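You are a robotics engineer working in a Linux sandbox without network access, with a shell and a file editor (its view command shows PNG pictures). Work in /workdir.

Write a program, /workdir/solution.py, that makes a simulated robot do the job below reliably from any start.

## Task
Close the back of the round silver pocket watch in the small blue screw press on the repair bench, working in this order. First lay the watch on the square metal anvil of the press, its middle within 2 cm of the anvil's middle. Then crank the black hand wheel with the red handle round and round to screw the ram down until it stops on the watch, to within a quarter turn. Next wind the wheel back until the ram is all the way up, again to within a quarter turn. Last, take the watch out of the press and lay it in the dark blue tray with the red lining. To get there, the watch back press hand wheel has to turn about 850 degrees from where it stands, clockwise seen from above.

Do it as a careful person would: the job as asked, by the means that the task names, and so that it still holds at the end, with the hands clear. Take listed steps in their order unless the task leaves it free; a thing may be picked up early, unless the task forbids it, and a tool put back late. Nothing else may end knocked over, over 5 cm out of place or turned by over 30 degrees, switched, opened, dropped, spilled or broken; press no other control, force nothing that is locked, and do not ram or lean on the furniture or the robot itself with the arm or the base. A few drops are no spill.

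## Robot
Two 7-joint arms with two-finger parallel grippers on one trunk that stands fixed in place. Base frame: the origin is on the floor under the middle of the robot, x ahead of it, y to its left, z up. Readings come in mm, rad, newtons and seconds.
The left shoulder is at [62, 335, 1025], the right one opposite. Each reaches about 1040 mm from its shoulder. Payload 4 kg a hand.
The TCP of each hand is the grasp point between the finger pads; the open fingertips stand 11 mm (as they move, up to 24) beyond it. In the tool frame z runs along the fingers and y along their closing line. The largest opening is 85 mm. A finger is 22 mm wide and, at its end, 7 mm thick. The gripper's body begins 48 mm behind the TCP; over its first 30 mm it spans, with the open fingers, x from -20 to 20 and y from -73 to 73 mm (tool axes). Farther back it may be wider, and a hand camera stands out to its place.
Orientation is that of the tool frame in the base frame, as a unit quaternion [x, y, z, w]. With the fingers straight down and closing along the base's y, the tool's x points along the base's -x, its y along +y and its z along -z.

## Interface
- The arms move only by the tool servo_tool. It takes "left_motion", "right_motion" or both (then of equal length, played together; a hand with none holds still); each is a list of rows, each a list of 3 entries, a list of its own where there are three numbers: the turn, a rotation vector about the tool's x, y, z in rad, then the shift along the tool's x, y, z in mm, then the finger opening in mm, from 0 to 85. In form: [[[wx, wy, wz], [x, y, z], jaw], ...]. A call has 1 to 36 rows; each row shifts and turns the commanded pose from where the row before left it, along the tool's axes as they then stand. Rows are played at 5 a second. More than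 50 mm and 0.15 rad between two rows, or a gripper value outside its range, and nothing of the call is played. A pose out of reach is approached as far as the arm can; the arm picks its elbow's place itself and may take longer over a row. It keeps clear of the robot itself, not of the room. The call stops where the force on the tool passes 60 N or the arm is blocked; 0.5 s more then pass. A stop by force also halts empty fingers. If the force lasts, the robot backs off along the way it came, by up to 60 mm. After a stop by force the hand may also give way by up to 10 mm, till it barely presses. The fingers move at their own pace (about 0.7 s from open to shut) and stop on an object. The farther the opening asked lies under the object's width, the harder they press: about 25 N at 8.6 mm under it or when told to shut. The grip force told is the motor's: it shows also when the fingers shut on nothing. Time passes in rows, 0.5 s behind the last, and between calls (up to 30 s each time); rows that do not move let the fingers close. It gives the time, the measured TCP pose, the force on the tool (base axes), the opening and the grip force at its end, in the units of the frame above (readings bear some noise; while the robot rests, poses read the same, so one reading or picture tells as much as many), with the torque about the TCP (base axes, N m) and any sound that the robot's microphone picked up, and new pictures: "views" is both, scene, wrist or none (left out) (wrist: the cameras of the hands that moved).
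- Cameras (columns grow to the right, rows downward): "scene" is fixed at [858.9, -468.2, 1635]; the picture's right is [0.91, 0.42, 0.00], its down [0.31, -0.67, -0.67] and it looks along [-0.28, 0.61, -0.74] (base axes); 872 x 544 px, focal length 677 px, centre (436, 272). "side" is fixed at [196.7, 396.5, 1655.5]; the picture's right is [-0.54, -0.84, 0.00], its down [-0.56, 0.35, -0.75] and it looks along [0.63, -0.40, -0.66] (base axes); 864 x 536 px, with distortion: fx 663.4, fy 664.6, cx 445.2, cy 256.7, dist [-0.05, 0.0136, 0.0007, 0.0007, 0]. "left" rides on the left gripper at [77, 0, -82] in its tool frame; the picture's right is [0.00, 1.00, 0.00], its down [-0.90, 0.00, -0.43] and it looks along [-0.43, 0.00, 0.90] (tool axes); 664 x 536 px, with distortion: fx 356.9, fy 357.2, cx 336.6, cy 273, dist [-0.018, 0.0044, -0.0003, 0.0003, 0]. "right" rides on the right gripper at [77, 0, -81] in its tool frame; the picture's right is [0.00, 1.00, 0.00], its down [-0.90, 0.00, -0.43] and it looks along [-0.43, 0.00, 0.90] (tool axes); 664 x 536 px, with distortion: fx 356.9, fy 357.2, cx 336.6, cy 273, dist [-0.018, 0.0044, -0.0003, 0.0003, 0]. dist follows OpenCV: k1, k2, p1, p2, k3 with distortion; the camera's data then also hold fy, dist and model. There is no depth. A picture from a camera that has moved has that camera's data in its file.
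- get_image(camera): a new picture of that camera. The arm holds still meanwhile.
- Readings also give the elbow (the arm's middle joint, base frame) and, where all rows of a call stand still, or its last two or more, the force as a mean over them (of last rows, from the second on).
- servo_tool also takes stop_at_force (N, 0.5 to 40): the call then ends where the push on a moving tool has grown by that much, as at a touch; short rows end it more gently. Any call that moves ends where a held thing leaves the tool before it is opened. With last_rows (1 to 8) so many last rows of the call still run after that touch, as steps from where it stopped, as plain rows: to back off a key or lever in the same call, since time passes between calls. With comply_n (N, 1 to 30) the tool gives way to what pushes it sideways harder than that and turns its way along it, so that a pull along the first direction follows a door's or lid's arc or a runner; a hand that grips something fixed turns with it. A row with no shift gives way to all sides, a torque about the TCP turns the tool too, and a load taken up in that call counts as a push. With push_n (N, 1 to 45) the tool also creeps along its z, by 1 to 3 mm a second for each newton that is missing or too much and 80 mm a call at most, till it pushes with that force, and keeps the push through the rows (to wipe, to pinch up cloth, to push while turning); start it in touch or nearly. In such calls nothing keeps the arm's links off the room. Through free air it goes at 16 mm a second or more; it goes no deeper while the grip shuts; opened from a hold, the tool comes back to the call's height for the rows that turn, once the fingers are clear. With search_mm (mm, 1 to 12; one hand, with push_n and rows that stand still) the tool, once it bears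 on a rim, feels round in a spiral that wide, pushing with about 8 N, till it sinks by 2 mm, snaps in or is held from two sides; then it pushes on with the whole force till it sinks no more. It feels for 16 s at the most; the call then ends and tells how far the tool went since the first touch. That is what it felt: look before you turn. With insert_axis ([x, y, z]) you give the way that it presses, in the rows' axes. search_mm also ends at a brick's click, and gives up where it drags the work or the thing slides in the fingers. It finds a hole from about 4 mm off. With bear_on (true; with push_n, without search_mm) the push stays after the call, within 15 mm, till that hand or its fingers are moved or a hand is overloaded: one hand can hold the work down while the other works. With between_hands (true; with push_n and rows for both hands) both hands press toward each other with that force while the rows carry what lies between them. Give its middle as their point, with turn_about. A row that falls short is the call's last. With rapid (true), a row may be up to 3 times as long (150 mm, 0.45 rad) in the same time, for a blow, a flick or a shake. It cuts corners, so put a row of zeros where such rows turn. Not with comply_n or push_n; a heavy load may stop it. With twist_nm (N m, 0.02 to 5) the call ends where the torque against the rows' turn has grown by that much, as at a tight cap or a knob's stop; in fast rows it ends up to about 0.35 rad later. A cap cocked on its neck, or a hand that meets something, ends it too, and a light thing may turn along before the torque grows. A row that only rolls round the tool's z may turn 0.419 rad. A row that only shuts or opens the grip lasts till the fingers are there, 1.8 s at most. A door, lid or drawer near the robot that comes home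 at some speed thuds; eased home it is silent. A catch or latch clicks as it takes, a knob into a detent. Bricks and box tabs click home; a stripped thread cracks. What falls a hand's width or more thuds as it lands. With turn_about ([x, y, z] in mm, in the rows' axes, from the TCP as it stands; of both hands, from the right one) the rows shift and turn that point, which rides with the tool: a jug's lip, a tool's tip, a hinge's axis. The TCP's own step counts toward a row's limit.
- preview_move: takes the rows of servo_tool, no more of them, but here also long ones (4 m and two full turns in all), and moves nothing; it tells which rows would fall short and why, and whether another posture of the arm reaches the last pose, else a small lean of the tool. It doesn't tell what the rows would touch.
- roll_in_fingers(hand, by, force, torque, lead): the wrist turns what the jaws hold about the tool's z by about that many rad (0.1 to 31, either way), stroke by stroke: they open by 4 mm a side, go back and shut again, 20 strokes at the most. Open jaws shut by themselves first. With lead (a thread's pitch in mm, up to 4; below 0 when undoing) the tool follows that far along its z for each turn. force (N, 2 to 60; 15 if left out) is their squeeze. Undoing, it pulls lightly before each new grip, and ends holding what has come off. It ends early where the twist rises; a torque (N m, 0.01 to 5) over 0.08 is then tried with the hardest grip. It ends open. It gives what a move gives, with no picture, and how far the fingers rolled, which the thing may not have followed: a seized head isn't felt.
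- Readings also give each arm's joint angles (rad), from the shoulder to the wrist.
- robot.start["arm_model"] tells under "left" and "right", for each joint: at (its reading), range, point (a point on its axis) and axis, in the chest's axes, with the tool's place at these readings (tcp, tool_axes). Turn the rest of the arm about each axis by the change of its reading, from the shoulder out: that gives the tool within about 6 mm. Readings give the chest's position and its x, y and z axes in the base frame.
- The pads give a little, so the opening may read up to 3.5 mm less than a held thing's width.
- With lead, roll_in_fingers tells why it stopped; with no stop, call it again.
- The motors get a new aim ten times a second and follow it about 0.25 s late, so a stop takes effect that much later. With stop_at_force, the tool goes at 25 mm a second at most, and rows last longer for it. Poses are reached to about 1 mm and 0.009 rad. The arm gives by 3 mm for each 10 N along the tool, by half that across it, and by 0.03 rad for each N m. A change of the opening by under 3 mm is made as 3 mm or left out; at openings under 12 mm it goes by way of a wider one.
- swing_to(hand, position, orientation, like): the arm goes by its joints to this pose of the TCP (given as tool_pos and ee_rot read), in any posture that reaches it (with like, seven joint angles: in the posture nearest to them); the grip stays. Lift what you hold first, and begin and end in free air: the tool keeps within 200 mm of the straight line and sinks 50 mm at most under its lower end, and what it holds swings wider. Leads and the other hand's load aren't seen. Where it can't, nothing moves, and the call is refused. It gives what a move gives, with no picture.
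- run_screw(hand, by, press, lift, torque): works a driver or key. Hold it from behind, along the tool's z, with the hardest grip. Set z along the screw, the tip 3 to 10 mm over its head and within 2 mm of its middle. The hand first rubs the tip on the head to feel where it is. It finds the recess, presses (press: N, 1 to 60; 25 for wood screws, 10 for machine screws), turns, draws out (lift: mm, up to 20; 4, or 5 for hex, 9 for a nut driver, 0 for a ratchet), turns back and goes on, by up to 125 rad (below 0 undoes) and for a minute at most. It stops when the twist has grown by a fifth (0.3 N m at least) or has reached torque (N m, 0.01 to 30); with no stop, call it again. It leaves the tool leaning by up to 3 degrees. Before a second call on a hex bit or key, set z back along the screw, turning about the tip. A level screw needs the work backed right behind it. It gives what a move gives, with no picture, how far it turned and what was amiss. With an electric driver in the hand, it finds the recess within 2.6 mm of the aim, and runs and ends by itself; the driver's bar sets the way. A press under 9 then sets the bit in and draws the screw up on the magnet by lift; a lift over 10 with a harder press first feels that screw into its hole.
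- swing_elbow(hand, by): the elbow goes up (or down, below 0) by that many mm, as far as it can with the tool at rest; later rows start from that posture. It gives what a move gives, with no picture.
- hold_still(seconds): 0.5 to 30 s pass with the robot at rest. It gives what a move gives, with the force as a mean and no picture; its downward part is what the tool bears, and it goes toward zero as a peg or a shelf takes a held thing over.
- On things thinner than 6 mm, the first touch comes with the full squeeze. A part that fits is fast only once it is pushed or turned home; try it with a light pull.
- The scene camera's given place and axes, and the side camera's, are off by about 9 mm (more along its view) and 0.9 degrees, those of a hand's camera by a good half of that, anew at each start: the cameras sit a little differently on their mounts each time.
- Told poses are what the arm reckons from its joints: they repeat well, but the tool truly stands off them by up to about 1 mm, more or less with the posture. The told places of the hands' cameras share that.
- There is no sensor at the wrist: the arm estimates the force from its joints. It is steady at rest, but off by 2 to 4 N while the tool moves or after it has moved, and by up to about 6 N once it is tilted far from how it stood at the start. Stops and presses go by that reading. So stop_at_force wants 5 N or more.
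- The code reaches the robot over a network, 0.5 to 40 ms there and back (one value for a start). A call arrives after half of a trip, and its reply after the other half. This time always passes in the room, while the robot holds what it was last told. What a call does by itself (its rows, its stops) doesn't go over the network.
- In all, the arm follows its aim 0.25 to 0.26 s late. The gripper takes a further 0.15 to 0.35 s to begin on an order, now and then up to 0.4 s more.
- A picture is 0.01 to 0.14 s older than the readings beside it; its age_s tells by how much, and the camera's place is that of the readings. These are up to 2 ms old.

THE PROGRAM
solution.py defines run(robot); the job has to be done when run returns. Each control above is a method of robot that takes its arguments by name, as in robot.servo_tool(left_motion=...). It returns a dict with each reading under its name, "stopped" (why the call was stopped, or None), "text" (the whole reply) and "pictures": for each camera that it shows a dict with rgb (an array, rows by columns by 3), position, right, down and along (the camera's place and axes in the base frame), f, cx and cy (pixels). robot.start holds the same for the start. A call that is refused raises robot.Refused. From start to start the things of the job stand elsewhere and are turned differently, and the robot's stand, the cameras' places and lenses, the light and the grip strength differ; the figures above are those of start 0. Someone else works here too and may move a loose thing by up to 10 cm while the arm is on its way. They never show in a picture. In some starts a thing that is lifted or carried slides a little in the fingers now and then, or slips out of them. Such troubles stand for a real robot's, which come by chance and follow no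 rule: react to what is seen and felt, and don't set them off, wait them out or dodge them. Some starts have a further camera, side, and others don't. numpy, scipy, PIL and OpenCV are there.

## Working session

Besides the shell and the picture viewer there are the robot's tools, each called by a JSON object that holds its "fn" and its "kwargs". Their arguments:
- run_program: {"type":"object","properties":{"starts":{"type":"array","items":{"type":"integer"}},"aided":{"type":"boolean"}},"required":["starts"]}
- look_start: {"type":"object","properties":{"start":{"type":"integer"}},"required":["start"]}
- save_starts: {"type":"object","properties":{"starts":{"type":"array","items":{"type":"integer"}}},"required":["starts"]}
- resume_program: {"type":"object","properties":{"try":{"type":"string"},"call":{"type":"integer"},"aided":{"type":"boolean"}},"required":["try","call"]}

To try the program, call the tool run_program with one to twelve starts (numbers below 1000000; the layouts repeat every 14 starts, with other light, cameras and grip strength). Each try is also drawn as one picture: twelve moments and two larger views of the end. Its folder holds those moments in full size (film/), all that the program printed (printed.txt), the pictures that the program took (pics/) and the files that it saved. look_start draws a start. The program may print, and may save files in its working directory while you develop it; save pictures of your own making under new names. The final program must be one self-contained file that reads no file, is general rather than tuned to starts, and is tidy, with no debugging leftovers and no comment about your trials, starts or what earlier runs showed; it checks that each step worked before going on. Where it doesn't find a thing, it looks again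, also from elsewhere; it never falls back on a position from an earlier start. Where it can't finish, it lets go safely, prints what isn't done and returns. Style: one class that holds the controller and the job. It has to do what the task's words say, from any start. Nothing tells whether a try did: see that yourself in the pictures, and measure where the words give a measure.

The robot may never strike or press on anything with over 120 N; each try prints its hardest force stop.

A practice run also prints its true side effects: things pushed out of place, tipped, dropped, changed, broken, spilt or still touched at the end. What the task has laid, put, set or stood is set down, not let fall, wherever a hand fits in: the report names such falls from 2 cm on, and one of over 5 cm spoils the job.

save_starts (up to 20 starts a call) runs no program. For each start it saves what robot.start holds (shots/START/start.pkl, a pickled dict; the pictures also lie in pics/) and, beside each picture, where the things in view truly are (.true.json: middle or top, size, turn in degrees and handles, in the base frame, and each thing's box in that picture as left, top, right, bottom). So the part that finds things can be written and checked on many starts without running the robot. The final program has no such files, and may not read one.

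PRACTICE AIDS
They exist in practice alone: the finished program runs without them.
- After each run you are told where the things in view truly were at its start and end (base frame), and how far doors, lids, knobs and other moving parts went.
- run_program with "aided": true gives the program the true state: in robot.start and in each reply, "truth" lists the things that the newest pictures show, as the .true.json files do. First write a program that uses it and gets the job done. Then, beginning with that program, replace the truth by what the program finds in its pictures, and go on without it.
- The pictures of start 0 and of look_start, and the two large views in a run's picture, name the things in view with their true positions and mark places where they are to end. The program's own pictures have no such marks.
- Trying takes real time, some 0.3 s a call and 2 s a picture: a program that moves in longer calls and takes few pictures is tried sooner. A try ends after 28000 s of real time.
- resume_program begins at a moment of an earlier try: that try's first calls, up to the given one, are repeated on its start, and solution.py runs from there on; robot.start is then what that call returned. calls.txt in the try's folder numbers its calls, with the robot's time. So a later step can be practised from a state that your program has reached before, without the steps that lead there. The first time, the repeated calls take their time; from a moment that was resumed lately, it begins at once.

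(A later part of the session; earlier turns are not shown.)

```bash
cd /workdir; sed -n 800,1170p solution.py
```

```text
        return min(ways, key=lambda way: way[0])[1]

    # ---- Moving ----

    @property
    def arm(self):
        return self.arms[self.hand]

    def read(self, name):
        return self.state[f"{self.hand}_{name}"]

    def pose(self):
        return np.array(self.read("tool_pos")), Rotation.from_quat(self.read("ee_rot")).as_matrix()

    def joints(self):
        return np.array(self.read("joint angles"))

    def holds(self, width):
        return self.jaw < width and -2.0 < self.read("finger_gap") - width < 3.0

    def move(self, poses, jaw=None, step=35, force=None, loaded=False):
        """Servo through poses and tell why the move stopped early, if it did.

        A loaded hand is bent away from its aim, so its measured pose is not taken for the aim.
        """
        self.jaw = self.jaw if jaw is None else jaw
        position, axes = self.pose()
        off = np.linalg.norm(position - self.aim[0]) > 2 or np.linalg.norm(turn_of(axes.T @ self.aim[1])) > 0.015
        if off and not loaded:
            self.aim = position, axes
        path = subdivide([self.aim, *poses], step, 0.1)
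        guard = {"stop_at_force": force} if force else {}
        for first in range(0, len(path) - 1, 36):
            part = path[first:first + 37]
            rows = [[turn_of(axes0.T @ axes1).tolist(), (axes0.T @ (p1 - p0)).tolist(), float(self.jaw)]
                    for (p0, axes0), (p1, axes1) in zip(part, part[1:])]
            self.state = self.robot.servo_tool(**{f"{self.hand}_motion": rows}, **guard)
            short = np.linalg.norm(self.pose()[0] - part[-1][0]) > (35 if loaded else 10)
            if short or self.state["stopped"]:
                self.aim = self.pose()
                return self.state["stopped"] or OUT_OF_REACH
            self.aim = part[-1]
        return None

    def set_jaw(self, jaw):
        self.move([self.aim] * 3, jaw, loaded=True)

    def swing(self, pose, like):
        """Go to a pose by the joints; in two stages where the hand would dip on the way."""
        halfway = (self.joints() + like) / 2
        position, axes = forward(self.arm, halfway)[:2]
        dip = min(self.pose()[0][2], pose[0][2]) - position[2]
        stages = [((position + dip * UP, axes), halfway)] if dip > 25 else []
        for (position, axes), joints in [*stages, (pose, like)]:
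            self.state = self.robot.swing_to(hand=self.hand, position=position.tolist(), like=joints.tolist(),
                                             orientation=Rotation.from_matrix(axes).as_quat().tolist())
            self.aim = self.pose()
            if self.state["stopped"]:
                raise RuntimeError("the arm was blocked in a swing")

    def fold(self, wrist):
        """Swing the arm in, high up and with the wrist straight, where its joints are free to spin."""
        toward = bearing(self.anvil - self.arm.shoulder) * np.sign(self.arm.axes[0, 2])
        joints = np.array([toward, -0.2, 0, 2.1, wrist[0], 0.08 * np.sign(wrist[1]), wrist[2]])
        self.swing(forward(self.arm, joints)[:2], joints)

    def raised(self, pose):
        rise = max(0, self.bench + SAFE_HEIGHT - pose[0][2])
        return shifted(pose, min(rise, 30), rise)

    def rise(self):
        self.move([self.raised(self.aim)])

    def best_posture(self, pose, then=()):
        scored = [(min(leeway(self.arm, joints, then), 0.4) - 0.03 * abs(joints[2]), joints)
                  for joints in postures(self.arm, pose)]
        return max(scored, key=lambda option: option[0], default=(-np.inf, None))

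    def change_posture(self, pose, joints):
        """Swing to a pose; by way of the folded arm if joints must spin or the hand would swing wide."""
        self.rise()
        halfway = forward(self.arm, (self.joints() + joints) / 2)[0]
        bulge = np.linalg.norm(halfway - (self.aim[0] + pose[0]) / 2)
        if bulge > 50 or np.abs(joints - self.joints())[2::2].max() > 0.6:
            self.fold(self.joints()[4:])
            self.fold(joints[4:])
        self.swing(pose, joints)

    def travel(self, goal, then=()):
        """Bring the empty hand to a pose in free air, in a posture that can go on through the poses `then`."""
        self.jaw = JAW_AROUND_WATCH
        room = leeway(self.arm, self.joints(), [*self.route(goal), *then])
        if room < 0.1:
            better, joints = self.best_posture(self.raised(goal), [goal, *then])
            if better > max(room, -0.15) + 0.1:
                self.change_posture(self.raised(goal), joints)
        return self.move(self.route(goal))

    def use_hand(self, hand):
        """Park the other hand in front of its shoulder, bring this one up and survey the press."""
        if hand == self.hand:
            return
        used, self.hand = self.hand, HANDS[hand == HANDS[0]]
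        park = self.arm.shoulder + [300, 0, 160], tool_axes(0.0, 0.2) if used else self.pose()[1]
        if used:
            self.change_posture(park, self.best_posture(park)[1])
        else:
            self.swing(park, self.joints())
        self.hand, self.jaw = hand, JAW_WIDE
        self.aim = self.pose()
        if hand not in self.palettes:
            self.survey()

    # ---- Seeing ----

    @property
    def bench(self):
        return self.anvil[2] - ANVIL_HEIGHT

    def to_press(self, points):
        return (points - self.anvil) @ turn(self.yaw * UP)

    def from_press(self, points):
        return self.anvil + points @ turn(self.yaw * UP).T

    def to_map(self, points):
        return (self.to_press(points)[..., 1::-1] - [MAP_Y[0], MAP_X[0]]) / MAP_CELL

    def tray_distance(self, points):
        """How far points lie outside the tray's lining; below 0 within it."""
        local = (points - self.tray.middle) @ turn(self.tray.yaw * UP)
        return (np.abs(local[..., :2]) - LINING_HALF).max(-1)

    def map_cells(self, height):
        """The cells of the bench map, at a height over the bench."""
        return self.from_press(lattice(MAP_X, MAP_Y, [height - ANVIL_HEIGHT])).reshape(*self.relief.shape, 3)

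    def look(self):
        picture = self.robot.get_image(camera=self.hand)["pictures"][self.hand]
        view = hand_view(picture, self.mounts[self.hand], self.pose(), self.read("finger_gap"))
        view.hand = self.hand
        return view

    def overlook(self, target, back, height, tilt=66 * DEG):
        """Look from `back` before a target and `height` over the bench, the arm in one upright plane."""
        shoulder = self.arm.shoulder
        heading = bearing(target - shoulder)
        nearest = 245 + WRIST_TO_TCP * np.sin(tilt)
        position = shoulder + np.clip((target - shoulder) @ level(heading) - back, nearest, 800) * level(heading)
        pose = np.r_[position[:2], self.bench + height], tool_axes(heading, tilt)
        self.jaw = JAW_WIDE
        self.change_posture(pose, self.best_posture(pose)[1])
        return self.look()

    def look_round(self, views):
        """Yield sets of views to search in: those given or a new one, then more and more from elsewhere."""
        views = views or [self.look()]
        yield views
        for x, y in ((-40, 0), (-90, -170), (-90, 150), (-90, -330), (-220, -80), (-90, -480), (30, -120)):
            target = self.from_press(np.array([x, y, 0]))
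            far = ramp(np.linalg.norm(target - self.arm.shoulder), 250, 750)
            views.append(self.overlook(target, 200 * far, SAFE_HEIGHT + 10, BENCH_TILT * max(far, 0.2)))
            yield views[-4:]

    def find_press(self):
        pictures = self.robot.start["pictures"].values()
        self.anvil, self.yaw, _ = search_press([make_view(picture, np.zeros(6)) for picture in pictures])
        self.crank_hand = min(HANDS, key=lambda hand: np.linalg.norm(self.anvil - self.arms[hand].shoulder))
        self.use_hand(self.crank_hand)

    def survey(self):
        """Find the press with this hand's camera, and learn how that camera sits and sees colours."""
        shoulder = self.arm.shoulder
        views = []
        for aside in (0, -20, 20, -55, 55):
            heading = bearing(self.anvil - shoulder) + aside * DEG
            views.append(self.overlook(shoulder + level(heading), 0, shoulder[2] + 140 - self.bench))
            search_mount(views[-1])
            anvil, yaw, likeness = search_press(views)
            if likeness > 0.6:
                break
        else:
            raise RuntimeError("the press is nowhere to be seen")
        self.anvil, self.yaw, _ = fit_press(views[-1:], anvil, yaw)
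        left = level(bearing(self.anvil - shoulder) + np.pi / 2)
        for spread in (170, 100):
            self.views = [views[-1], self.overlook(self.anvil + spread * left, 270, SAFE_HEIGHT + 20),
                          self.overlook(self.anvil - spread * left, 270, SAFE_HEIGHT + 20),
                          self.overlook(self.anvil, 160, 205, 72 * DEG)]
            anvil, yaw, matched = fit_press(self.views, *search_press(self.views)[:2])
            if matched > 0.6:
                break
        else:
            raise RuntimeError("the press can't be located exactly")
        self.anvil, self.yaw = anvil, yaw
        view = views[-1]
        strips = view.pose[0] + lattice([11], [-48, 48], range(-20, 5, 3)) @ view.pose[1].T
        boards = self.from_press(lattice(range(-120, 60, 6), range(-120, 120, 6), [-ANVIL_HEIGHT]))
        self.palettes[self.hand] = [np.median(tint(view, points), 0)
                                    for points in (strips, boards[press_distance(self.to_press(boards)) > 12])]

    def warmth(self, view, points):
        """The two tints at some points, on a scale from neutral grey (0) to the bench's wood (1)."""
        grey, wood = self.palettes[view.hand]
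        return (tint(view, points) - grey) / (wood - grey)

    def pale_discs(self, view):
        """Yield (foot, roundness) for pale discs of the watch's size on the bench or in the tray."""
        feet = spots_in_view(view, self.bench)
        feet[:, 2] += LINING_HEIGHT * (self.tray_distance(feet) < -15)
        beside_press = press_distance(self.to_press(feet) + 22 * UP) > 2
        feet = feet[beside_press & (np.linalg.norm(feet - view.eye, axis=1) < 540)]
        feet = feet[sample(view.rgb.max(2) * view.free, project(view, feet + FACE_HEIGHT * UP)) > 50]
        for face, tolerance in ((ring(0, FACE_HEIGHT, 1), 1.1), (ring(13, FACE_HEIGHT, 6), 0.75)):
            warmth = self.warmth(view, feet[:, None] + face).mean(1)
            feet = feet[(np.abs(warmth - [0.3, -0.1]) < tolerance).all(1)]
        scores = roundness(view, feet)
        while scores.max(initial=0) > 0.28:
            foot, score = roundest(view, feet[scores.argmax()], 2)
            scores[np.linalg.norm(feet - foot, axis=1) < 30] = 0
            yield foot, score

    def sightings(self, view, expected):
        """Yield (merit, foot) for what may be the silver watch in a view.

        On the anvil its back mirrors the press, so only its outline counts there, as it does where
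        the watch is expected.
        """
        ram = self.anvil + np.vstack([ring(RAM_RADIUS, z, 12) for z in (RAM_LOW, HEAD[1][2])])
        view = masked(view, cover(view, [ram], 2))
        inner = ANVIL_HALF - 4
        top = 1 - cover(view, [self.from_press(rectangle(-inner, -inner, inner, inner))], 0)
        foot = roundest(view, self.anvil, inner)[0]
        score = roundness(masked(view, top), foot[None])[0]
        if score > 0.2 + np.linalg.norm(view.eye - foot) / 3000:
            yield score, foot
        discs = list(self.pale_discs(view))
        if expected is not None and not self.on_anvil(expected):
            discs.append(roundest(view, expected, 4))
        for foot, score in discs:
            if score > (0.42 if self.lifted and self.leans(foot) else 0.55) and self.is_silver_watch(view, foot):
                yield score, foot

    def is_silver_watch(self, view, foot):
        """Tell it from other watches by its rim. It shows a dial only if it has fallen and flipped."""
        redness, yellowness = np.median(self.warmth(view, foot + ring(BELT_RADIUS - 2, BELT_HEIGHT + 2.5, 36)), 0)
        light = sample(view.log, project(view, foot + ring(14.5, FACE_HEIGHT, 72)))[:, 1]
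        numerals = np.median(np.abs(light - (np.roll(light, 3) + np.roll(light, -3)) / 2)) > 0.03
        newly_there = self.lifted and sample(self.relief, self.to_map(foot)) < 1
        copper = redness > 1.4 and self.tray_distance(foot) > 0
        return yellowness < 1.25 and (not numerals or newly_there and not copper)

    def see_watch(self, views, expected=None):
        """The watch's foot point and bow from the view that shows it best, or None.

        From afar it must show at the same place from two sides, or it may be the top of a tall thing.
        """
        found = [(merit - np.linalg.norm(view.eye - foot) / 1000, foot, view)
                 for view in views for merit, foot in self.sightings(view, expected)]
        for _, foot, view in sorted(found, key=lambda sighting: -sighting[0]):
            parallax = max(np.linalg.norm(unit(view.eye - foot) - unit(other.eye - foot))
                           for _, again, other in found if np.linalg.norm(foot - again) < 5)
            if np.linalg.norm(view.eye - foot) < 320 or parallax > 0.15:
                bow = None if self.on_anvil(foot) else bow_direction(view, foot)
                return SimpleNamespace(foot=foot, bow=bow)
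        return None

    def find_watch(self, views=()):
        for views in self.look_round(views):
            watch = self.see_watch(views)
            if watch:
                return watch
        raise RuntimeError("the silver watch is nowhere to be seen")

    def see_tray(self, views, least):
        """The tray, if at least that share of its lining shows; the known one if that still fits."""
        cells = self.map_cells((LINING_HEIGHT + RIM_HEIGHT) / 2)
        handle = self.anvil + np.vstack([ring(WHEEL_RADIUS, z, 12) for z in (WHEEL_LOW, HANDLE_TOP)])
        red = seen = 0
        for view in views:
            pixels = project(view, cells)
            free = sample(view.free * cover(view, [handle], 3), pixels) * (unit(view.eye - cells)[..., 2] > 0.45)
            red, seen = red + free * sample(view.red, pixels), seen + free
        evidence = (2 * red - seen) / np.maximum(seen, 1)
        yaws = np.arange(0, 180, 4) * DEG
        scores = np.array([rectangle_cover(evidence, LINING_HALF, yaw) for yaw in yaws])
        if scores.max() < least:
            return None
        if self.tray:
            known = rectangle_cover(evidence, LINING_HALF, self.tray.yaw - self.yaw)
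            if sample(known, self.to_map(self.tray.middle)) > 0.88 * scores.max():
                return self.tray
        k, i, j = np.unravel_index(scores.argmax(), scores.shape)
        return SimpleNamespace(middle=cells[i, j] - (RIM_HEIGHT - LINING_HEIGHT) / 2 * UP, yaw=self.yaw + yaws[k])

    def find_tray(self, views=()):
        for views in self.look_round(views):
            tray = self.see_tray(views, 0.55)
            if tray:
                self.tray = tray
                return
        raise RuntimeError("the tray is nowhere to be seen")

    def map_bench(self, watch):
        """Bound the height of other things: they end where any view shows bare wood behind them.

        What falls on the same cells of the bench from all views is flat, and no sign of height.
        Bulky things count as tall anyway, since a thin arm on them would be missed.
        """
        x, y = LINING_HALF + RIM_WIDTH
        known = [self.from_press(lattice(*zip(*box))) for box in (BASE, COLUMN, HEAD)]
        known += [self.anvil + ring(WHEEL_RADIUS + 4, WHEEL_HIGH - 5, 16), watch.foot + ring(46, BOW_HEIGHT, 12),
                  self.tray.middle + lattice([-x, x], [-y, y], [0, RIM_HEIGHT]) @ turn(self.tray.yaw * UP).T]
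        others = [cover(view, known, 5) for view in self.views]

        def votes(height):
            """For each view, the cells at a height that show an unknown thing, and those that show wood."""
            cells = self.map_cells(height)
            for view, other in zip(self.views, others):
                free, unknown = (sample(mask, project(view, cells)) > 0.9 for mask in (view.free, other))
                thing = unknown & (np.abs(self.warmth(view, cells) - 1.2) > 0.85).any(-1)
                yield free & thing, free & ~thing

        covered, bare = np.sum(list(votes(10)), 0)
        on_bench = bare.sum(1, keepdims=True) > 0.6 * covered.sum(1, keepdims=True)
        standing = on_bench & np.roll(on_bench, 4) & (covered > 0) & (bare == 0)
        self.relief = np.float32(15 * standing)
        flat = cv2.dilate(np.float32(standing & (covered > 1)), np.ones((3, 3)))
        bulky = cv2.morphologyEx(np.float32(standing), cv2.MORPH_OPEN, np.ones((15, 15)))
        for height in range(20, 200, 15):
            covered, bare = np.swapaxes(list(votes(height)), 0, 1)
            standing &= (covered.sum(0) > 1) & ~bare.any(0)
            for view, thing in zip(self.views, covered):
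                rays = self.map_cells(height) - view.eye
                behind = view.eye + rays * (self.bench + 10 - view.eye[2]) / rays[..., 2:]
                thing &= sample(flat, self.to_map(behind)) < 0.5
            self.relief[standing & (covered.sum(0) > 1)] = height
        self.relief = cv2.dilate(np.maximum(self.relief, 150 * bulky), np.ones((3, 3)))

    def held_foot(self):
        """Where the foot of the held watch is, unless it has slid."""
        position, axes = self.aim
        return position - watch_pose(np.zeros(3), bearing(axes[:, 2]), np.arccos(-axes[2, 2]))[0]

    def slide_in_fingers(self):
        """How far the held watch has slid toward the fingertips."""
        foot, score = roundest(self.look(), self.held_foot(), 14)
        return (foot - self.held_foot()) @ level(bearing(self.aim[1][:, 2])) * (score > 0.25)

    def handle_angle(self):
        """The heading from the wheel's axis to its handle. The hand draws back if it can't see that."""
        angles = np.arange(0, 360, 1.0) * DEG
        tops = (self.anvil + CRANK_RADIUS * level(angles) + HANDLE_TOP * UP)[:, None]
        body = np.vstack([ring(HANDLE_RADIUS - 2, 0, 12), lattice([0], [0], range(-50, 0, 10))])
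        for _ in range(2):
            view = self.look()
            red = sample(view.red, project(view, tops + body)).mean(1)
            if red.max() > 0.6:
                outline = alignment(view, tops[:, None] + border(ring(HANDLE_RADIUS, 0, 16), 1))
                return angles[np.argmax(red + 0.5 * outline)]
            self.withdraw()
        raise RuntimeError("the wheel's handle is nowhere to be seen")


def run(robot):
    WatchPressJob(robot).run()
```

View /workdir/runs/021_start140009/film.png

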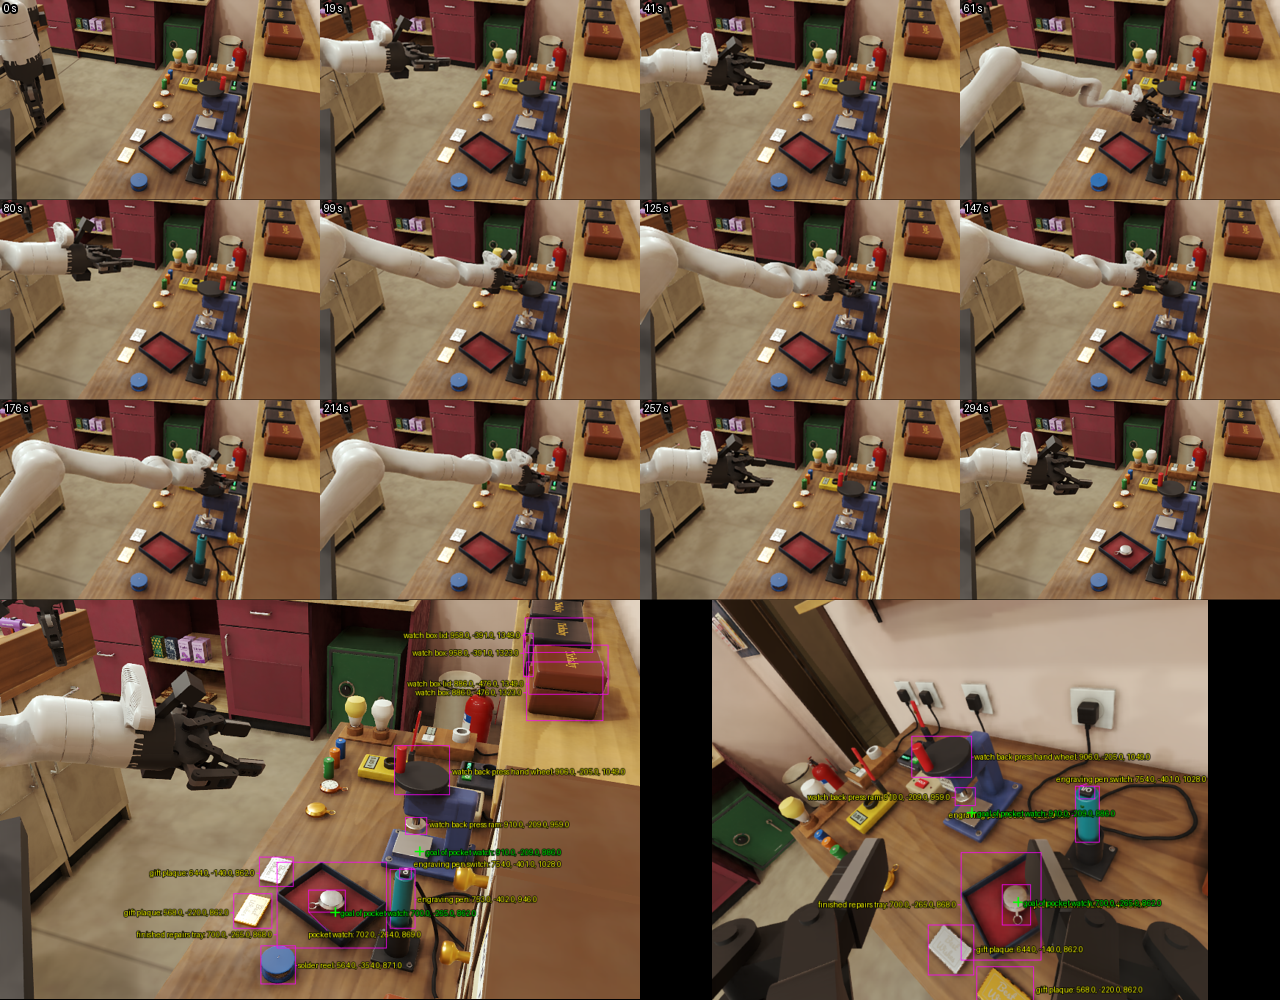

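```bash
cd /workdir; for s in 1400 2801 7004 14005 140009; do echo "== $s"; python3 - <<E
L=[l.split() for l in open('runs/021_start$s/calls.txt')]
t=0;o=[]
for n,tt,_,k,*r in L:
    tt=float(tt); o.append({'servo_tool':f'{tt-t:.1f}','get_image':f'I{n}','swing_to':'SW'}.get(k,k)); t=tt
print(' '.join(o))
E
done; ls runs/021_start140009/pics | grep png | tr '\n' ' '
```

```text
== 1400
SW 0.8 SW SW SW I6 1.2 SW I9 1.0 SW I12 0.8 SW I15 5.4 0.7 I18 2.0 I20 2.3 2.0 2.2 0.9 I25 5.2 2.6 0.7 1.7 2.5 I31 1.9 I33 1.7 2.2 2.7 1.9 1.7 I39 4.5 I41 4.2 I43 4.4 I45 4.5 I47 4.3 I49 4.5 I51 4.4 I53 2.3 I55 1.8 0.7 2.0 1.3 I60 1.5 0.8 2.0 1.5 I65 I66 1.6 0.8 1.7 2.4 I71 4.4 I73 4.6 I75 4.2 I77 4.4 I79 4.5 I81 4.3 I83 4.5 I85 4.4 I87 4.6 I89 1.6 0.8 1.9 1.4 I94 1.6 0.7 1.9 1.5 I99 1.8 2.1 1.8 I103 3.4 SW 1.7 0.7 I108 1.5 I110 4.7 1.7 5.4 3.3 I115 1.4 I117 4.4 0.9 2.2 2.1 I122 I123 1.7 SW
== 2801
SW 0.7 SW SW SW SW I7 1.2 SW I10 0.8 SW I13 0.7 SW I16 5.0 0.7 I19 2.0 I21 2.3 1.5 2.2 1.5 I26 5.4 2.5 0.7 1.7 2.5 I32 1.9 I34 1.6 6.5 1.5 1.7 I39 4.6 I41 4.4 I43 4.3 I45 3.5 I47 1.7 0.7 5.9 2.5 I52 4.4 I54 2.1 I56 2.5 0.7 1.5 1.7 I61 4.4 I63 3.6 I65 1.7 0.9 5.9 1.8 I70 1.6 0.7 5.9 1.6 I75 I76 1.8 0.7 5.9 1.7 I81 4.5 I83 4.4 I85 4.5 I87 4.5 I89 1.5 I91 1.6 0.7 5.9 1.8 I96 1.6 I98 1.6 0.7 2.7 1.8 I103 4.3 I105 4.9 I107 4.5 I109 2.7 I111 1.8 0.8 5.9 1.6 I116 1.6 1.0 5.9 1.8 I121 1.8 1.9 1.8 I125 1.4 0.7 I128 1.5 I130 4.4 1.5 5.3 4.6 I135 1.5 I137 4.4 1.4 2.3 2.0 I142 I143 1.6 SW
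== 7004
SW 0.7 SW SW SW SW I7 1.4 SW I10 0.8 SW I13 0.8 SW I16 4.4 SW SW SW 1.4 0.7 I23 2.2 I25 2.3 1.7 2.3 2.5 I30 5.4 2.2 0.8 1.5 2.7 I36 2.0 I38 1.8 6.5 1.9 2.3 I43 4.6 I45 4.3 I47 4.2 I49 5.4 I51 4.3 I53 4.3 I55 4.5 I57 1.9 I59 1.8 0.8 1.9 1.7 I64 1.6 0.7 1.7 2.0 I69 I70 1.6 0.7 1.7 1.8 I75 4.4 I77 5.0 I79 4.2 I81 5.1 I83 4.7 I85 4.3 I87 4.5 I89 4.3 I91 4.7 I93 1.6 0.9 2.0 1.6 I98 1.6 0.8 2.0 1.7 I103 2.0 1.9 1.9 I107 1.5 0.8 I110 1.4 I112 4.7 1.7 5.3 2.3 1.7 1.6 I119 I120 1.5 SW SW SW I125 2.1 SW SW SW 1.4 0.7 I132 2.0 I134 2.3 1.7 2.2 3.0 I139 1.6 I141 4.3 0.9 1.7 2.1 I146 I147 1.6 SW
== 14005
SW 0.8 SW SW SW SW I7 1.3 SW I10 0.8 SW I13 0.8 SW I16 4.9 SW SW SW 1.5 0.8 I23 1.8 I25 2.3 1.9 2.2 2.4 I30 5.2 2.1 0.9 1.5 2.7 I36 1.9 I38 1.8 1.9 2.8 1.7 1.9 I44 4.3 I46 4.6 I48 4.8 I50 4.3 I52 4.6 I54 4.7 I56 4.5 I58 2.7 I60 2.0 1.5 2.7 1.2 I65 1.7 0.7 2.0 1.4 I70 I71 1.6 0.8 1.7 1.7 I76 4.6 I78 4.7 I80 5.1 I82 4.5 I84 4.2 I86 4.6 I88 5.1 I90 4.2 I92 4.3 I94 2.6 0.7 1.9 1.3 I99 1.6 0.7 1.9 1.3 I104 1.8 2.3 2.0 I108 3.2 SW SW SW 1.9 0.7 I115 1.4 I117 4.6 1.8 5.3 4.0 I122 1.5 I124 1.9 I126 1.5 I128 4.5 0.7 1.5 2.0 I133 I134 1.5 SW
== 140009
SW 0.7 SW SW SW I6 1.2 SW I9 1.5 SW I12 0.8 SW I15 5.1 SW SW SW 1.6 0.7 I22 2.0 I24 2.3 1.5 2.2 1.4 I29 5.2 2.2 1.4 2.3 2.5 I35 2.4 SW SW SW 1.5 I41 1.6 2.7 2.7 1.5 2.0 I47 4.7 I49 4.6 I51 4.5 I53 4.7 I55 4.5 I57 4.4 I59 1.4 I61 1.6 0.8 5.9 1.7 I66 2.9 I68 1.8 0.9 6.0 1.7 I73 1.7 1.2 6.0 1.7 I78 I79 1.8 1.1 5.9 1.7 I84 4.6 I86 1.7 I88 1.6 0.7 2.3 1.6 I93 3.8 I95 1.6 0.7 1.5 2.0 I100 4.2 I102 5.0 I104 5.0 I106 4.7 I108 4.5 I110 5.2 I112 2.2 I114 1.5 0.8 5.9 1.5 I119 1.8 1.0 6.0 1.9 I124 2.2 2.3 1.6 SW SW SW 1.8 I132 1.4 0.7 I135 1.4 I137 4.7 1.5 5.4 2.3 I142 1.6 I144 4.5 0.7 1.5 1.9 I149 I150 1.6 SW
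000_left.png 000_right.png 000_scene.png 000_side.png 009_right.png 012_right.png 016_right.png 019_right.png 029_right.png 031_right.png 037_right.png 045_right.png 053_right.png 061_right.png 064_right.png 066_right.png 069_right.png 071_right.png 074_right.png 076_right.png 078_right.png 085_right.png 087_right.png 094_right.png 100_right.png 101_right.png 107_right.png 109_right.png 111_right.png 117_right.png 119_right.png 125_right.png 127_right.png 130_right.png 132_right.png 134_right.png 137_right.png 139_right.png 141_right.png 147_right.png 153_right.png 162_right.png 165_right.png 167_right.png 173_right.png 175_right.png 181_right.png 182_right.png 
```

```bash
cd /workdir; cat > dev/sheet.py <<'E'
import sys,glob,cv2,numpy as np,os
d,a,b,out=sys.argv[1],int(sys.argv[2]),int(sys.argv[3]),sys.argv[4]
fs=sorted(f for f in glob.glob(d+'/pics/*') if f.endswith(('.png','.jpg')) and not os.path.basename(f).startswith('000'))[a:b]
ims=[]
for f in fs:
    im=cv2.resize(cv2.imread(f),(320,258)); cv2.putText(im,os.path.basename(f),(4,18),0,0.6,(0,255,255),2); ims.append(im)
while len(ims)%5: ims.append(ims[0]*0)
cv2.imwrite(out,np.vstack([np.hstack(ims[i:i+5]) for i in range(0,len(ims),5)]))
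E
python3 dev/sheet.py runs/021_start140009 8 33 /tmp/s1.png
```

```text
(no output)
```

View /tmp/s1.png

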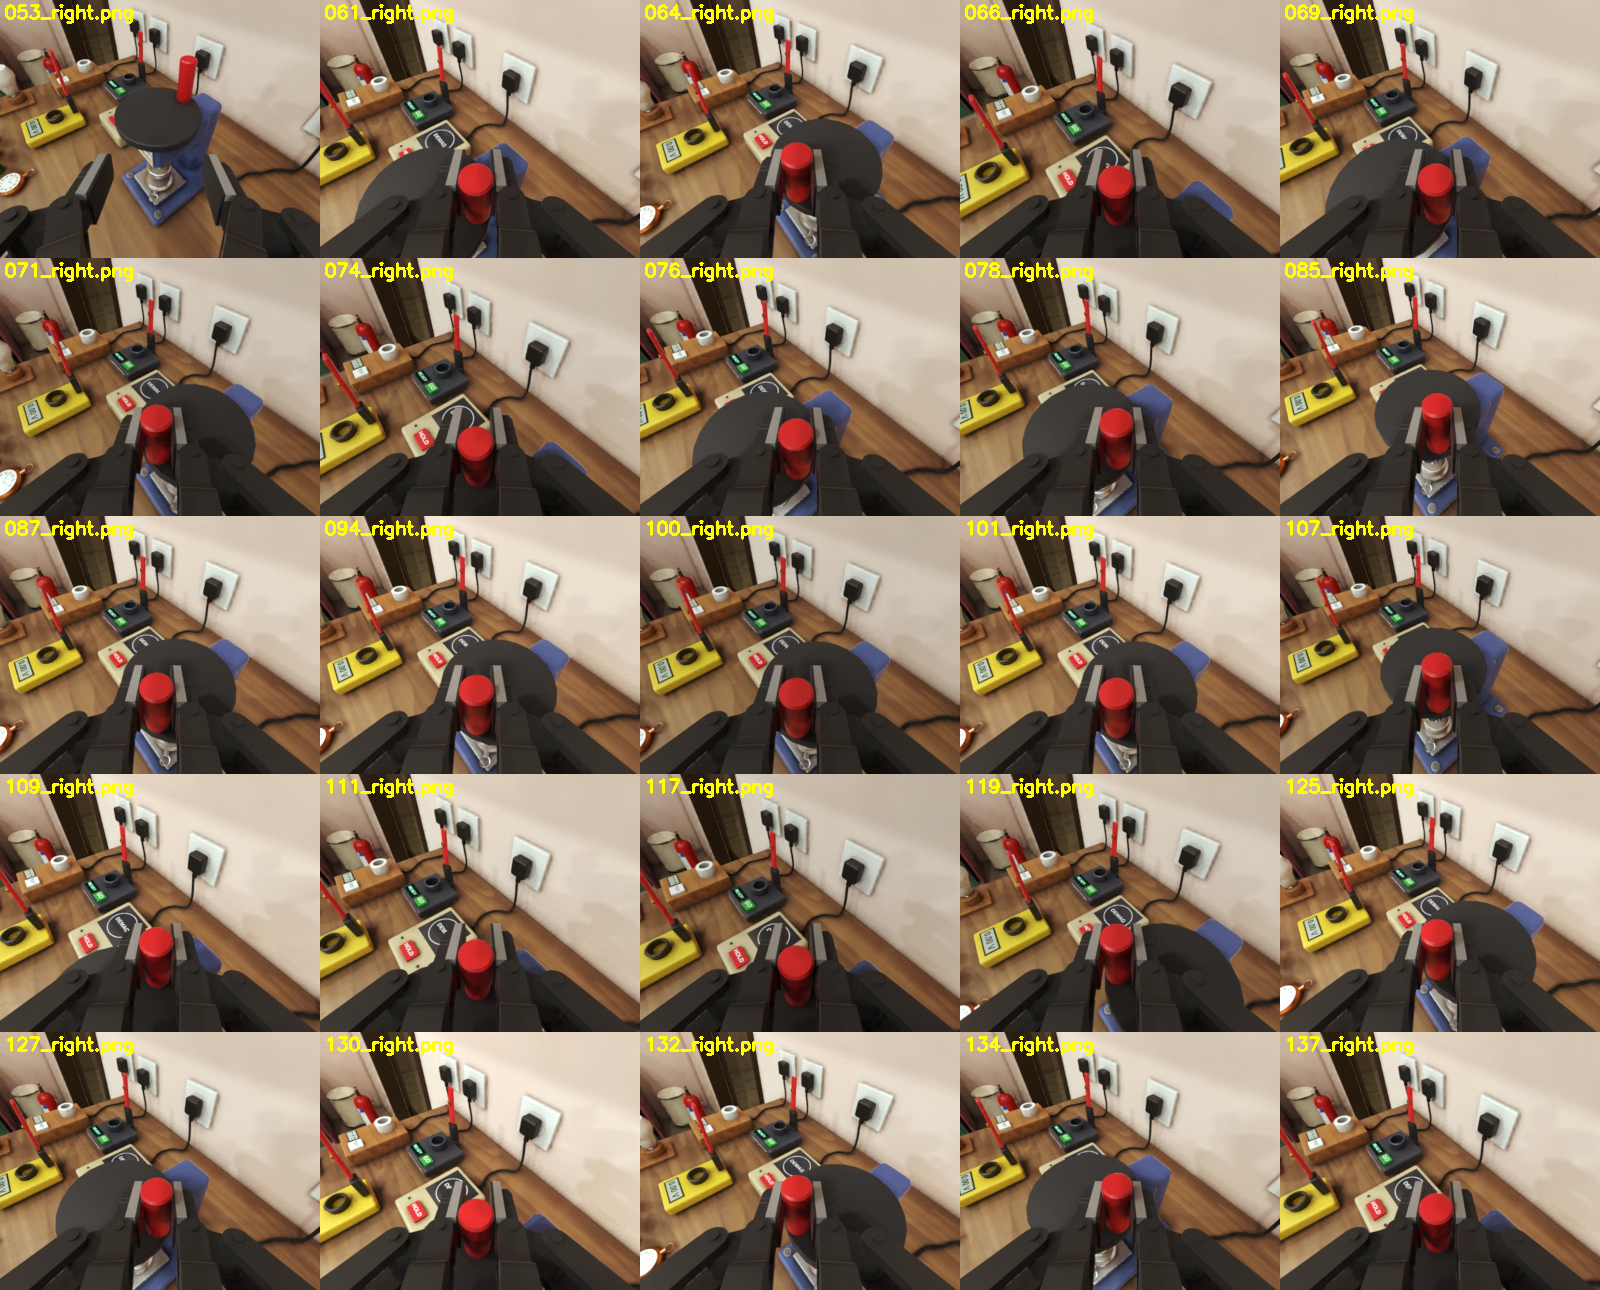

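```bash
cd /workdir; n=$(ls runs/021_start7004/pics/*.png | grep -v /000 | wc -l); python3 dev/sheet.py runs/021_start7004 $((n-12)) $n /tmp/s2.png; n=$(ls runs/021_start14005/pics/*.png | grep -v /000 | wc -l); python3 dev/sheet.py runs/021_start14005 $((n-7)) $n /tmp/s3.png; sed -n 110,125p runs/021_start7004/calls.txt; ls runs/021_start7004/film
```

```text
110 200.6 s get_image
111 202.0 s servo_tool
112 202.0 s get_image
113 206.7 s servo_tool
114 208.4 s servo_tool
115 213.7 s servo_tool
116 216.0 s servo_tool
117 217.7 s servo_tool
118 219.3 s servo_tool
119 219.3 s get_image
120 219.7 s get_image
121 221.2 s servo_tool
122 223.3 s swing_to
123 228.1 s swing_to
124 229.4 s swing_to
125 229.4 s get_image
00_0s.png
01_21s.png
02_43s.png
03_55s.png
04_83s.png
05_106s.png
06_129s.png
07_153s.png
08_180s.png
09_202s.png
10_243s.png
11_271s.png
```

View /tmp/s2.png

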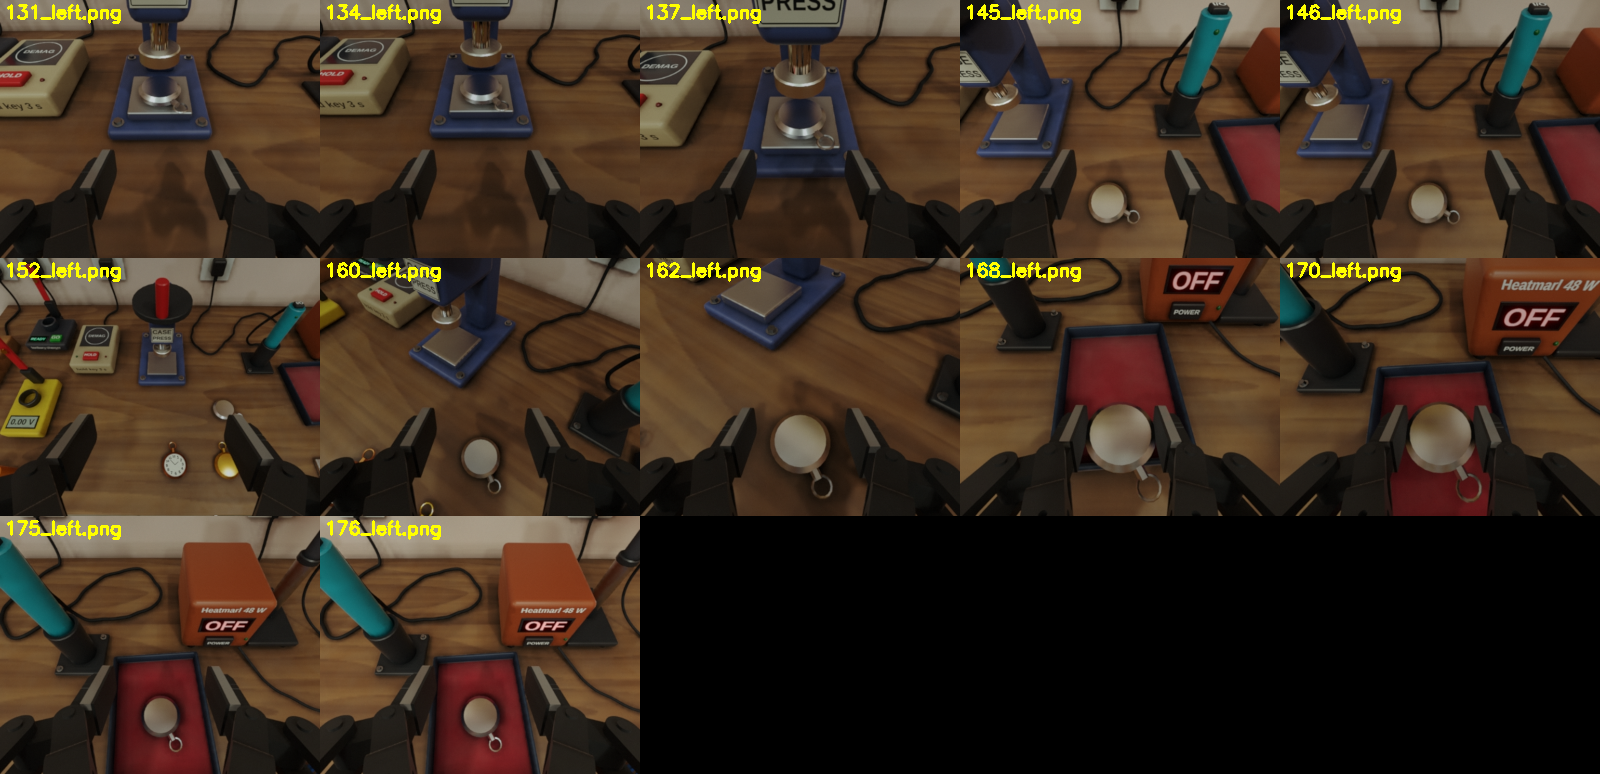

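View /workdir/runs/021_start7004/film.png

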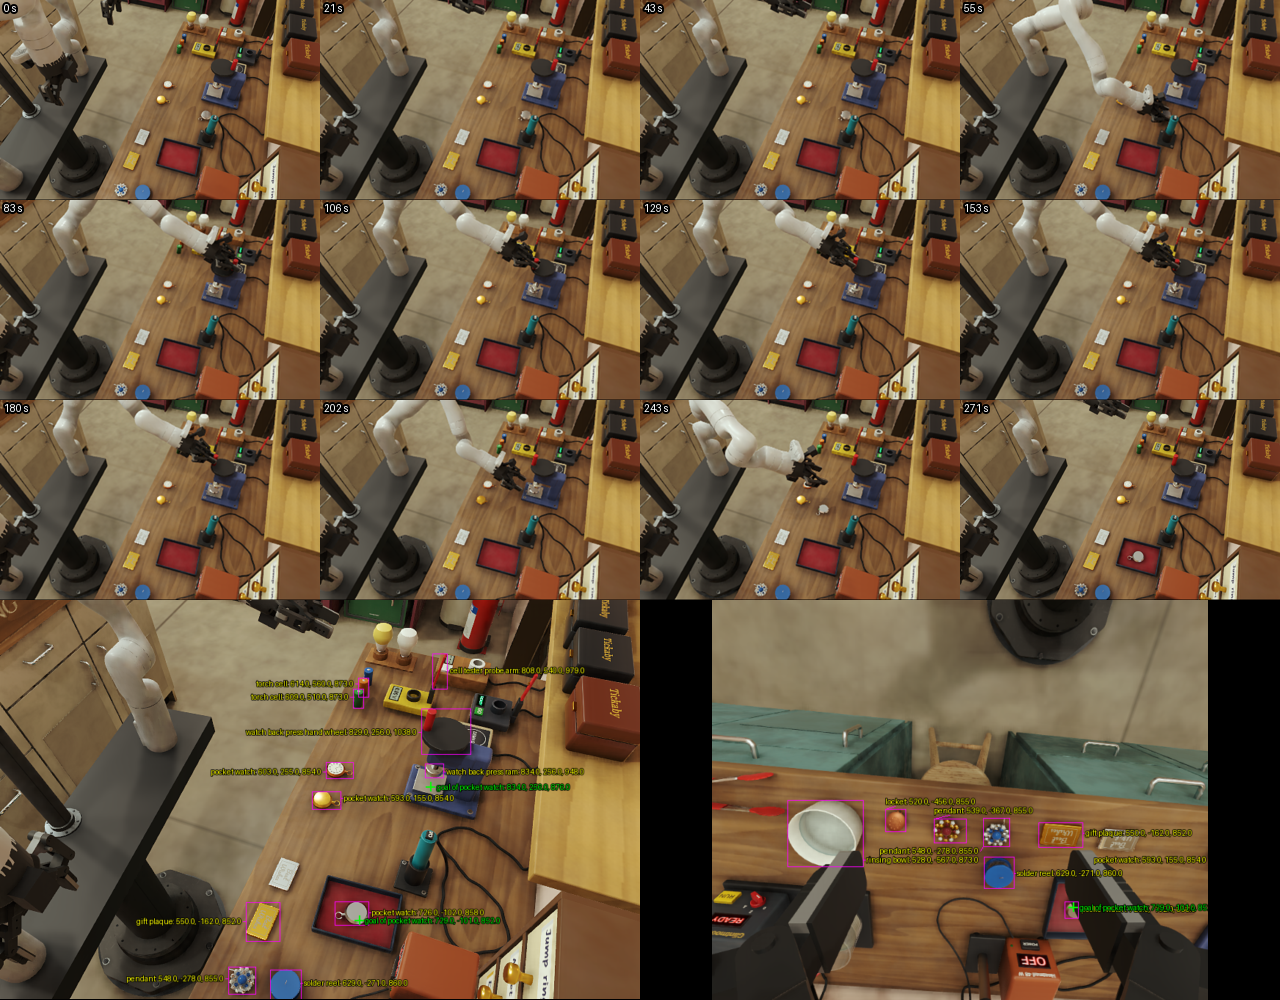

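View /tmp/s3.png

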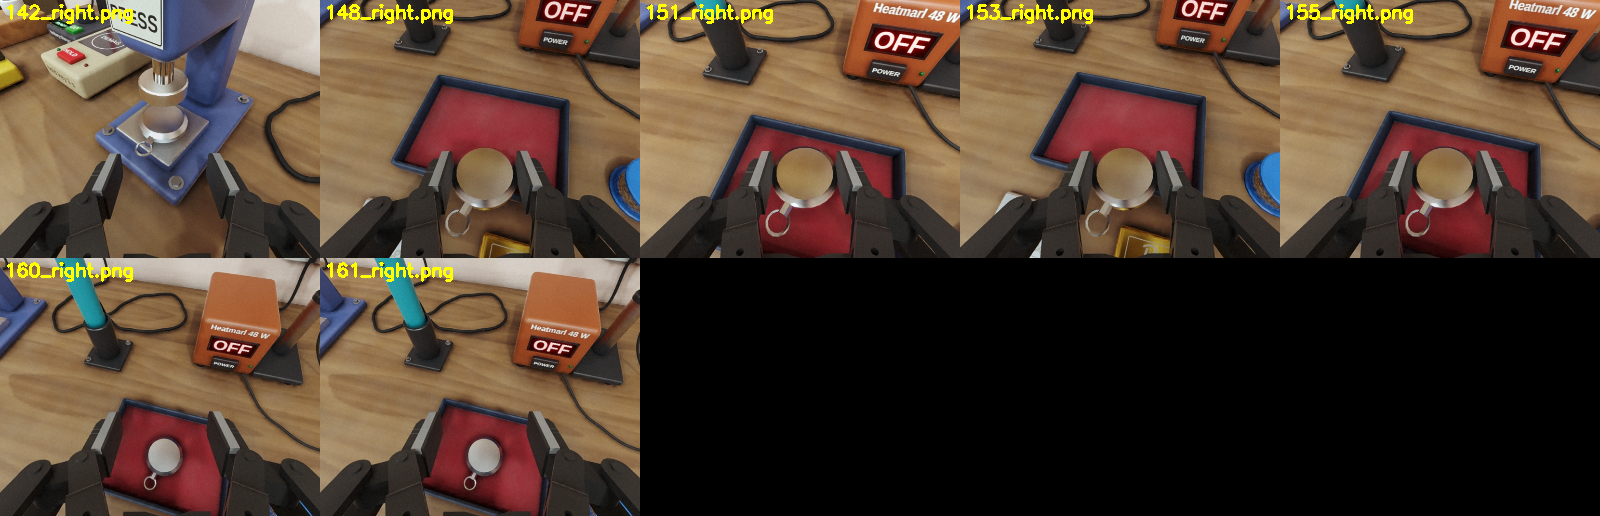

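```bash
cd /workdir; for s in 4202 5603 28006 42007 70008 280010 700011; do echo "== $s"; python3 - <<E
L=[l.split() for l in open('runs/021_start$s/calls.txt')]
t=0;o=[]
for n,tt,_,k,*r in L:
    tt=float(tt); o.append({'servo_tool':f'{tt-t:.1f}','get_image':'I','swing_to':'SW'}.get(k,k)); t=tt
print(' '.join(o))
E
done
cat > solution.py <<'E'
def run(robot):
    print(robot.start["stopped"])
    print(robot.start["text"][:1500])
E
```

```text
== 4202
SW 0.7 SW SW SW I 1.3 SW I 0.8 SW I 0.8 SW I 5.4 SW SW SW 1.3 0.8 I 1.9 I 2.3 1.6 2.2 1.7 I 5.2 2.4 0.7 1.6 2.5 I 1.9 I 1.6 1.9 2.7 2.0 1.9 I 4.4 I 4.6 I 4.3 I 4.4 I 5.4 I 4.7 I 4.4 I 2.1 I 2.2 0.7 2.0 1.4 I 2.2 0.7 1.9 1.6 I I 2.0 0.9 1.7 1.7 I 5.0 I 4.2 I 4.4 I 5.0 I 4.2 I 4.4 I 4.5 I 4.2 I 4.5 I 1.5 0.8 1.5 1.5 I 1.6 0.8 1.5 1.6 I 2.2 2.2 1.8 I 1.5 0.8 I 1.4 I 4.6 1.6 5.3 1.7 I 1.6 I 4.6 0.7 1.6 2.1 I I 1.5 SW
== 5603
SW 0.7 SW SW SW SW I 1.3 SW I 0.8 SW I 0.8 SW I 5.3 0.8 I 1.9 I 2.3 1.5 2.4 1.1 I 5.3 2.2 0.8 1.5 2.5 I 2.1 I 1.6 2.1 2.8 1.7 2.1 I 4.6 I 4.3 I 5.0 I 5.1 I 4.2 I 4.4 I 4.5 I 2.4 I 1.8 0.7 1.9 1.4 I 1.5 0.8 1.9 1.6 I I 1.6 0.7 1.9 1.8 I 4.4 I 5.1 I 4.3 I 4.9 I 4.5 I 4.2 I 4.5 I 4.4 I 4.2 I 1.8 1.0 1.7 1.5 I 1.5 0.7 1.8 1.6 I 2.0 1.9 1.8 I 1.4 0.7 I 1.4 I 4.7 1.7 5.3 2.6 I 1.4 I 4.3 0.7 1.5 2.1 I I 1.6 SW
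== 28006
SW 0.8 SW SW SW I 1.4 SW I 0.8 SW I 1.5 SW I 7.7 0.7 I 2.1 I 2.3 1.8 2.2 3.2 I 5.4 1.9 0.7 1.5 2.5 I 1.9 I 1.6 2.1 2.7 1.7 2.3 I 4.6 I 4.2 I 4.4 I 4.5 I 4.6 I 4.5 I 4.4 I 2.3 I 1.7 0.7 1.7 1.3 I 1.7 0.7 1.5 1.9 I I 1.6 0.7 1.9 1.9 I 4.3 I 4.6 I 4.2 I 4.3 I 4.5 I 4.2 I 4.5 I 4.4 I 4.4 I 1.6 0.7 2.0 1.4 I 2.0 0.7 1.5 1.5 I 1.9 1.9 1.9 I 1.4 0.7 I 1.4 I 4.7 1.5 5.3 2.6 I 1.6 I 4.1 0.8 1.5 2.1 I I 1.5 SW
== 42007
SW 0.7 SW SW SW I 1.2 SW I 0.8 SW I 0.8 SW I 2.9 SW I 4.9 0.7 I 2.1 I 2.4 1.7 2.2 1.7 I 5.2 2.1 0.7 1.6 2.5 I 2.7 I 2.3 6.5 1.5 1.7 I 5.2 I 4.4 I 4.3 I 4.5 I 4.3 I 4.2 I 4.5 I 2.7 I 1.8 1.4 1.7 1.9 I 2.5 0.7 1.9 1.7 I I 2.2 1.9 2.8 1.9 1.8 I 5.0 I 4.9 I 4.2 I 5.1 I 4.3 I 4.3 I 4.6 I 4.9 I 4.3 I 1.6 0.7 1.5 1.9 I 1.7 0.9 2.1 2.0 I 1.8 1.9 1.8 I 1.6 0.7 I 1.5 I 4.6 1.7 5.3 3.6 I 1.4 I 4.5 0.7 1.5 1.9 I I 3.0 SW SW SW I 0.9 SW
== 70008
SW 0.7 SW SW SW SW I 1.2 SW I 0.8 SW I 0.8 SW I 5.1 SW SW SW 1.3 0.7 I 2.0 I 2.3 1.7 2.2 1.5 I 5.2 2.2 0.7 1.5 2.5 I 2.6 I 2.3 2.1 2.7 1.5 1.9 I 4.4 I 4.6 I 4.2 I 4.4 I 4.5 I 4.8 I 4.5 I 2.5 I 1.8 0.7 1.5 1.3 I 1.6 0.7 1.9 1.6 I I 2.0 1.0 1.7 1.6 I 4.5 I 4.8 I 4.5 I 4.8 I 4.3 I 5.0 I 4.2 I 4.3 I 4.8 I 1.6 0.8 1.9 1.2 I 1.8 0.7 1.5 1.3 I 2.0 2.3 1.8 I 1.4 0.7 I 1.4 I 4.6 1.5 5.4 3.1 I 1.5 I 4.3 0.7 1.6 2.1 I I 1.6 SW
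== 280010
SW 0.7 SW SW SW SW I 1.3 SW I 0.8 SW I 0.8 SW I 5.5 SW SW SW 1.5 0.7 I 1.9 I 2.4 1.7 2.3 1.9 I 5.2 2.2 1.5 2.3 2.7 I 2.1 I 1.6 6.5 2.1 2.1 I 4.6 I 4.4 I 4.3 I 4.6 I 4.3 I 4.4 I 4.6 I 2.1 I 1.5 0.8 1.9 1.4 I 1.6 0.8 1.9 1.6 I I 1.6 0.8 1.7 1.9 I 4.4 I 4.6 I 4.4 I 4.4 I 4.6 I 4.4 I 4.5 I 5.1 I 4.3 I 1.8 0.8 1.5 1.4 I 1.8 0.7 2.0 1.5 I 2.4 1.9 1.7 I 1.6 0.8 I 1.5 I 4.7 1.7 5.4 4.3 I 1.4 I 4.6 0.8 1.7 2.0 I I 1.8 SW
== 700011
SW 0.8 SW SW SW I 1.4 SW I 0.8 SW I 0.8 SW I 3.4 SW I 5.5 1.4 I 1.9 I 2.3 2.0 2.2 2.2 I 5.2 2.1 0.8 1.5 2.5 I 3.0 SW SW SW 1.6 I 1.9 1.9 2.8 1.9 1.9 I 4.4 I 4.6 I 4.9 I 4.4 I 4.5 I 4.3 I 4.4 I 2.1 I 1.6 1.4 2.5 1.4 I 1.6 0.7 2.0 1.9 I I 2.2 0.9 2.0 1.7 I 4.6 I 4.8 I 4.6 I 4.4 I 4.2 I 4.6 I 4.9 I 4.7 I 4.2 I 1.6 0.7 2.1 1.2 I 2.2 0.7 2.0 1.4 I 1.8 2.1 1.9 I 1.4 0.7 I 1.4 I 5.5 1.7 5.3 2.1 I 1.7 I 4.3 0.7 1.6 2.1 I I 2.3 SW
```

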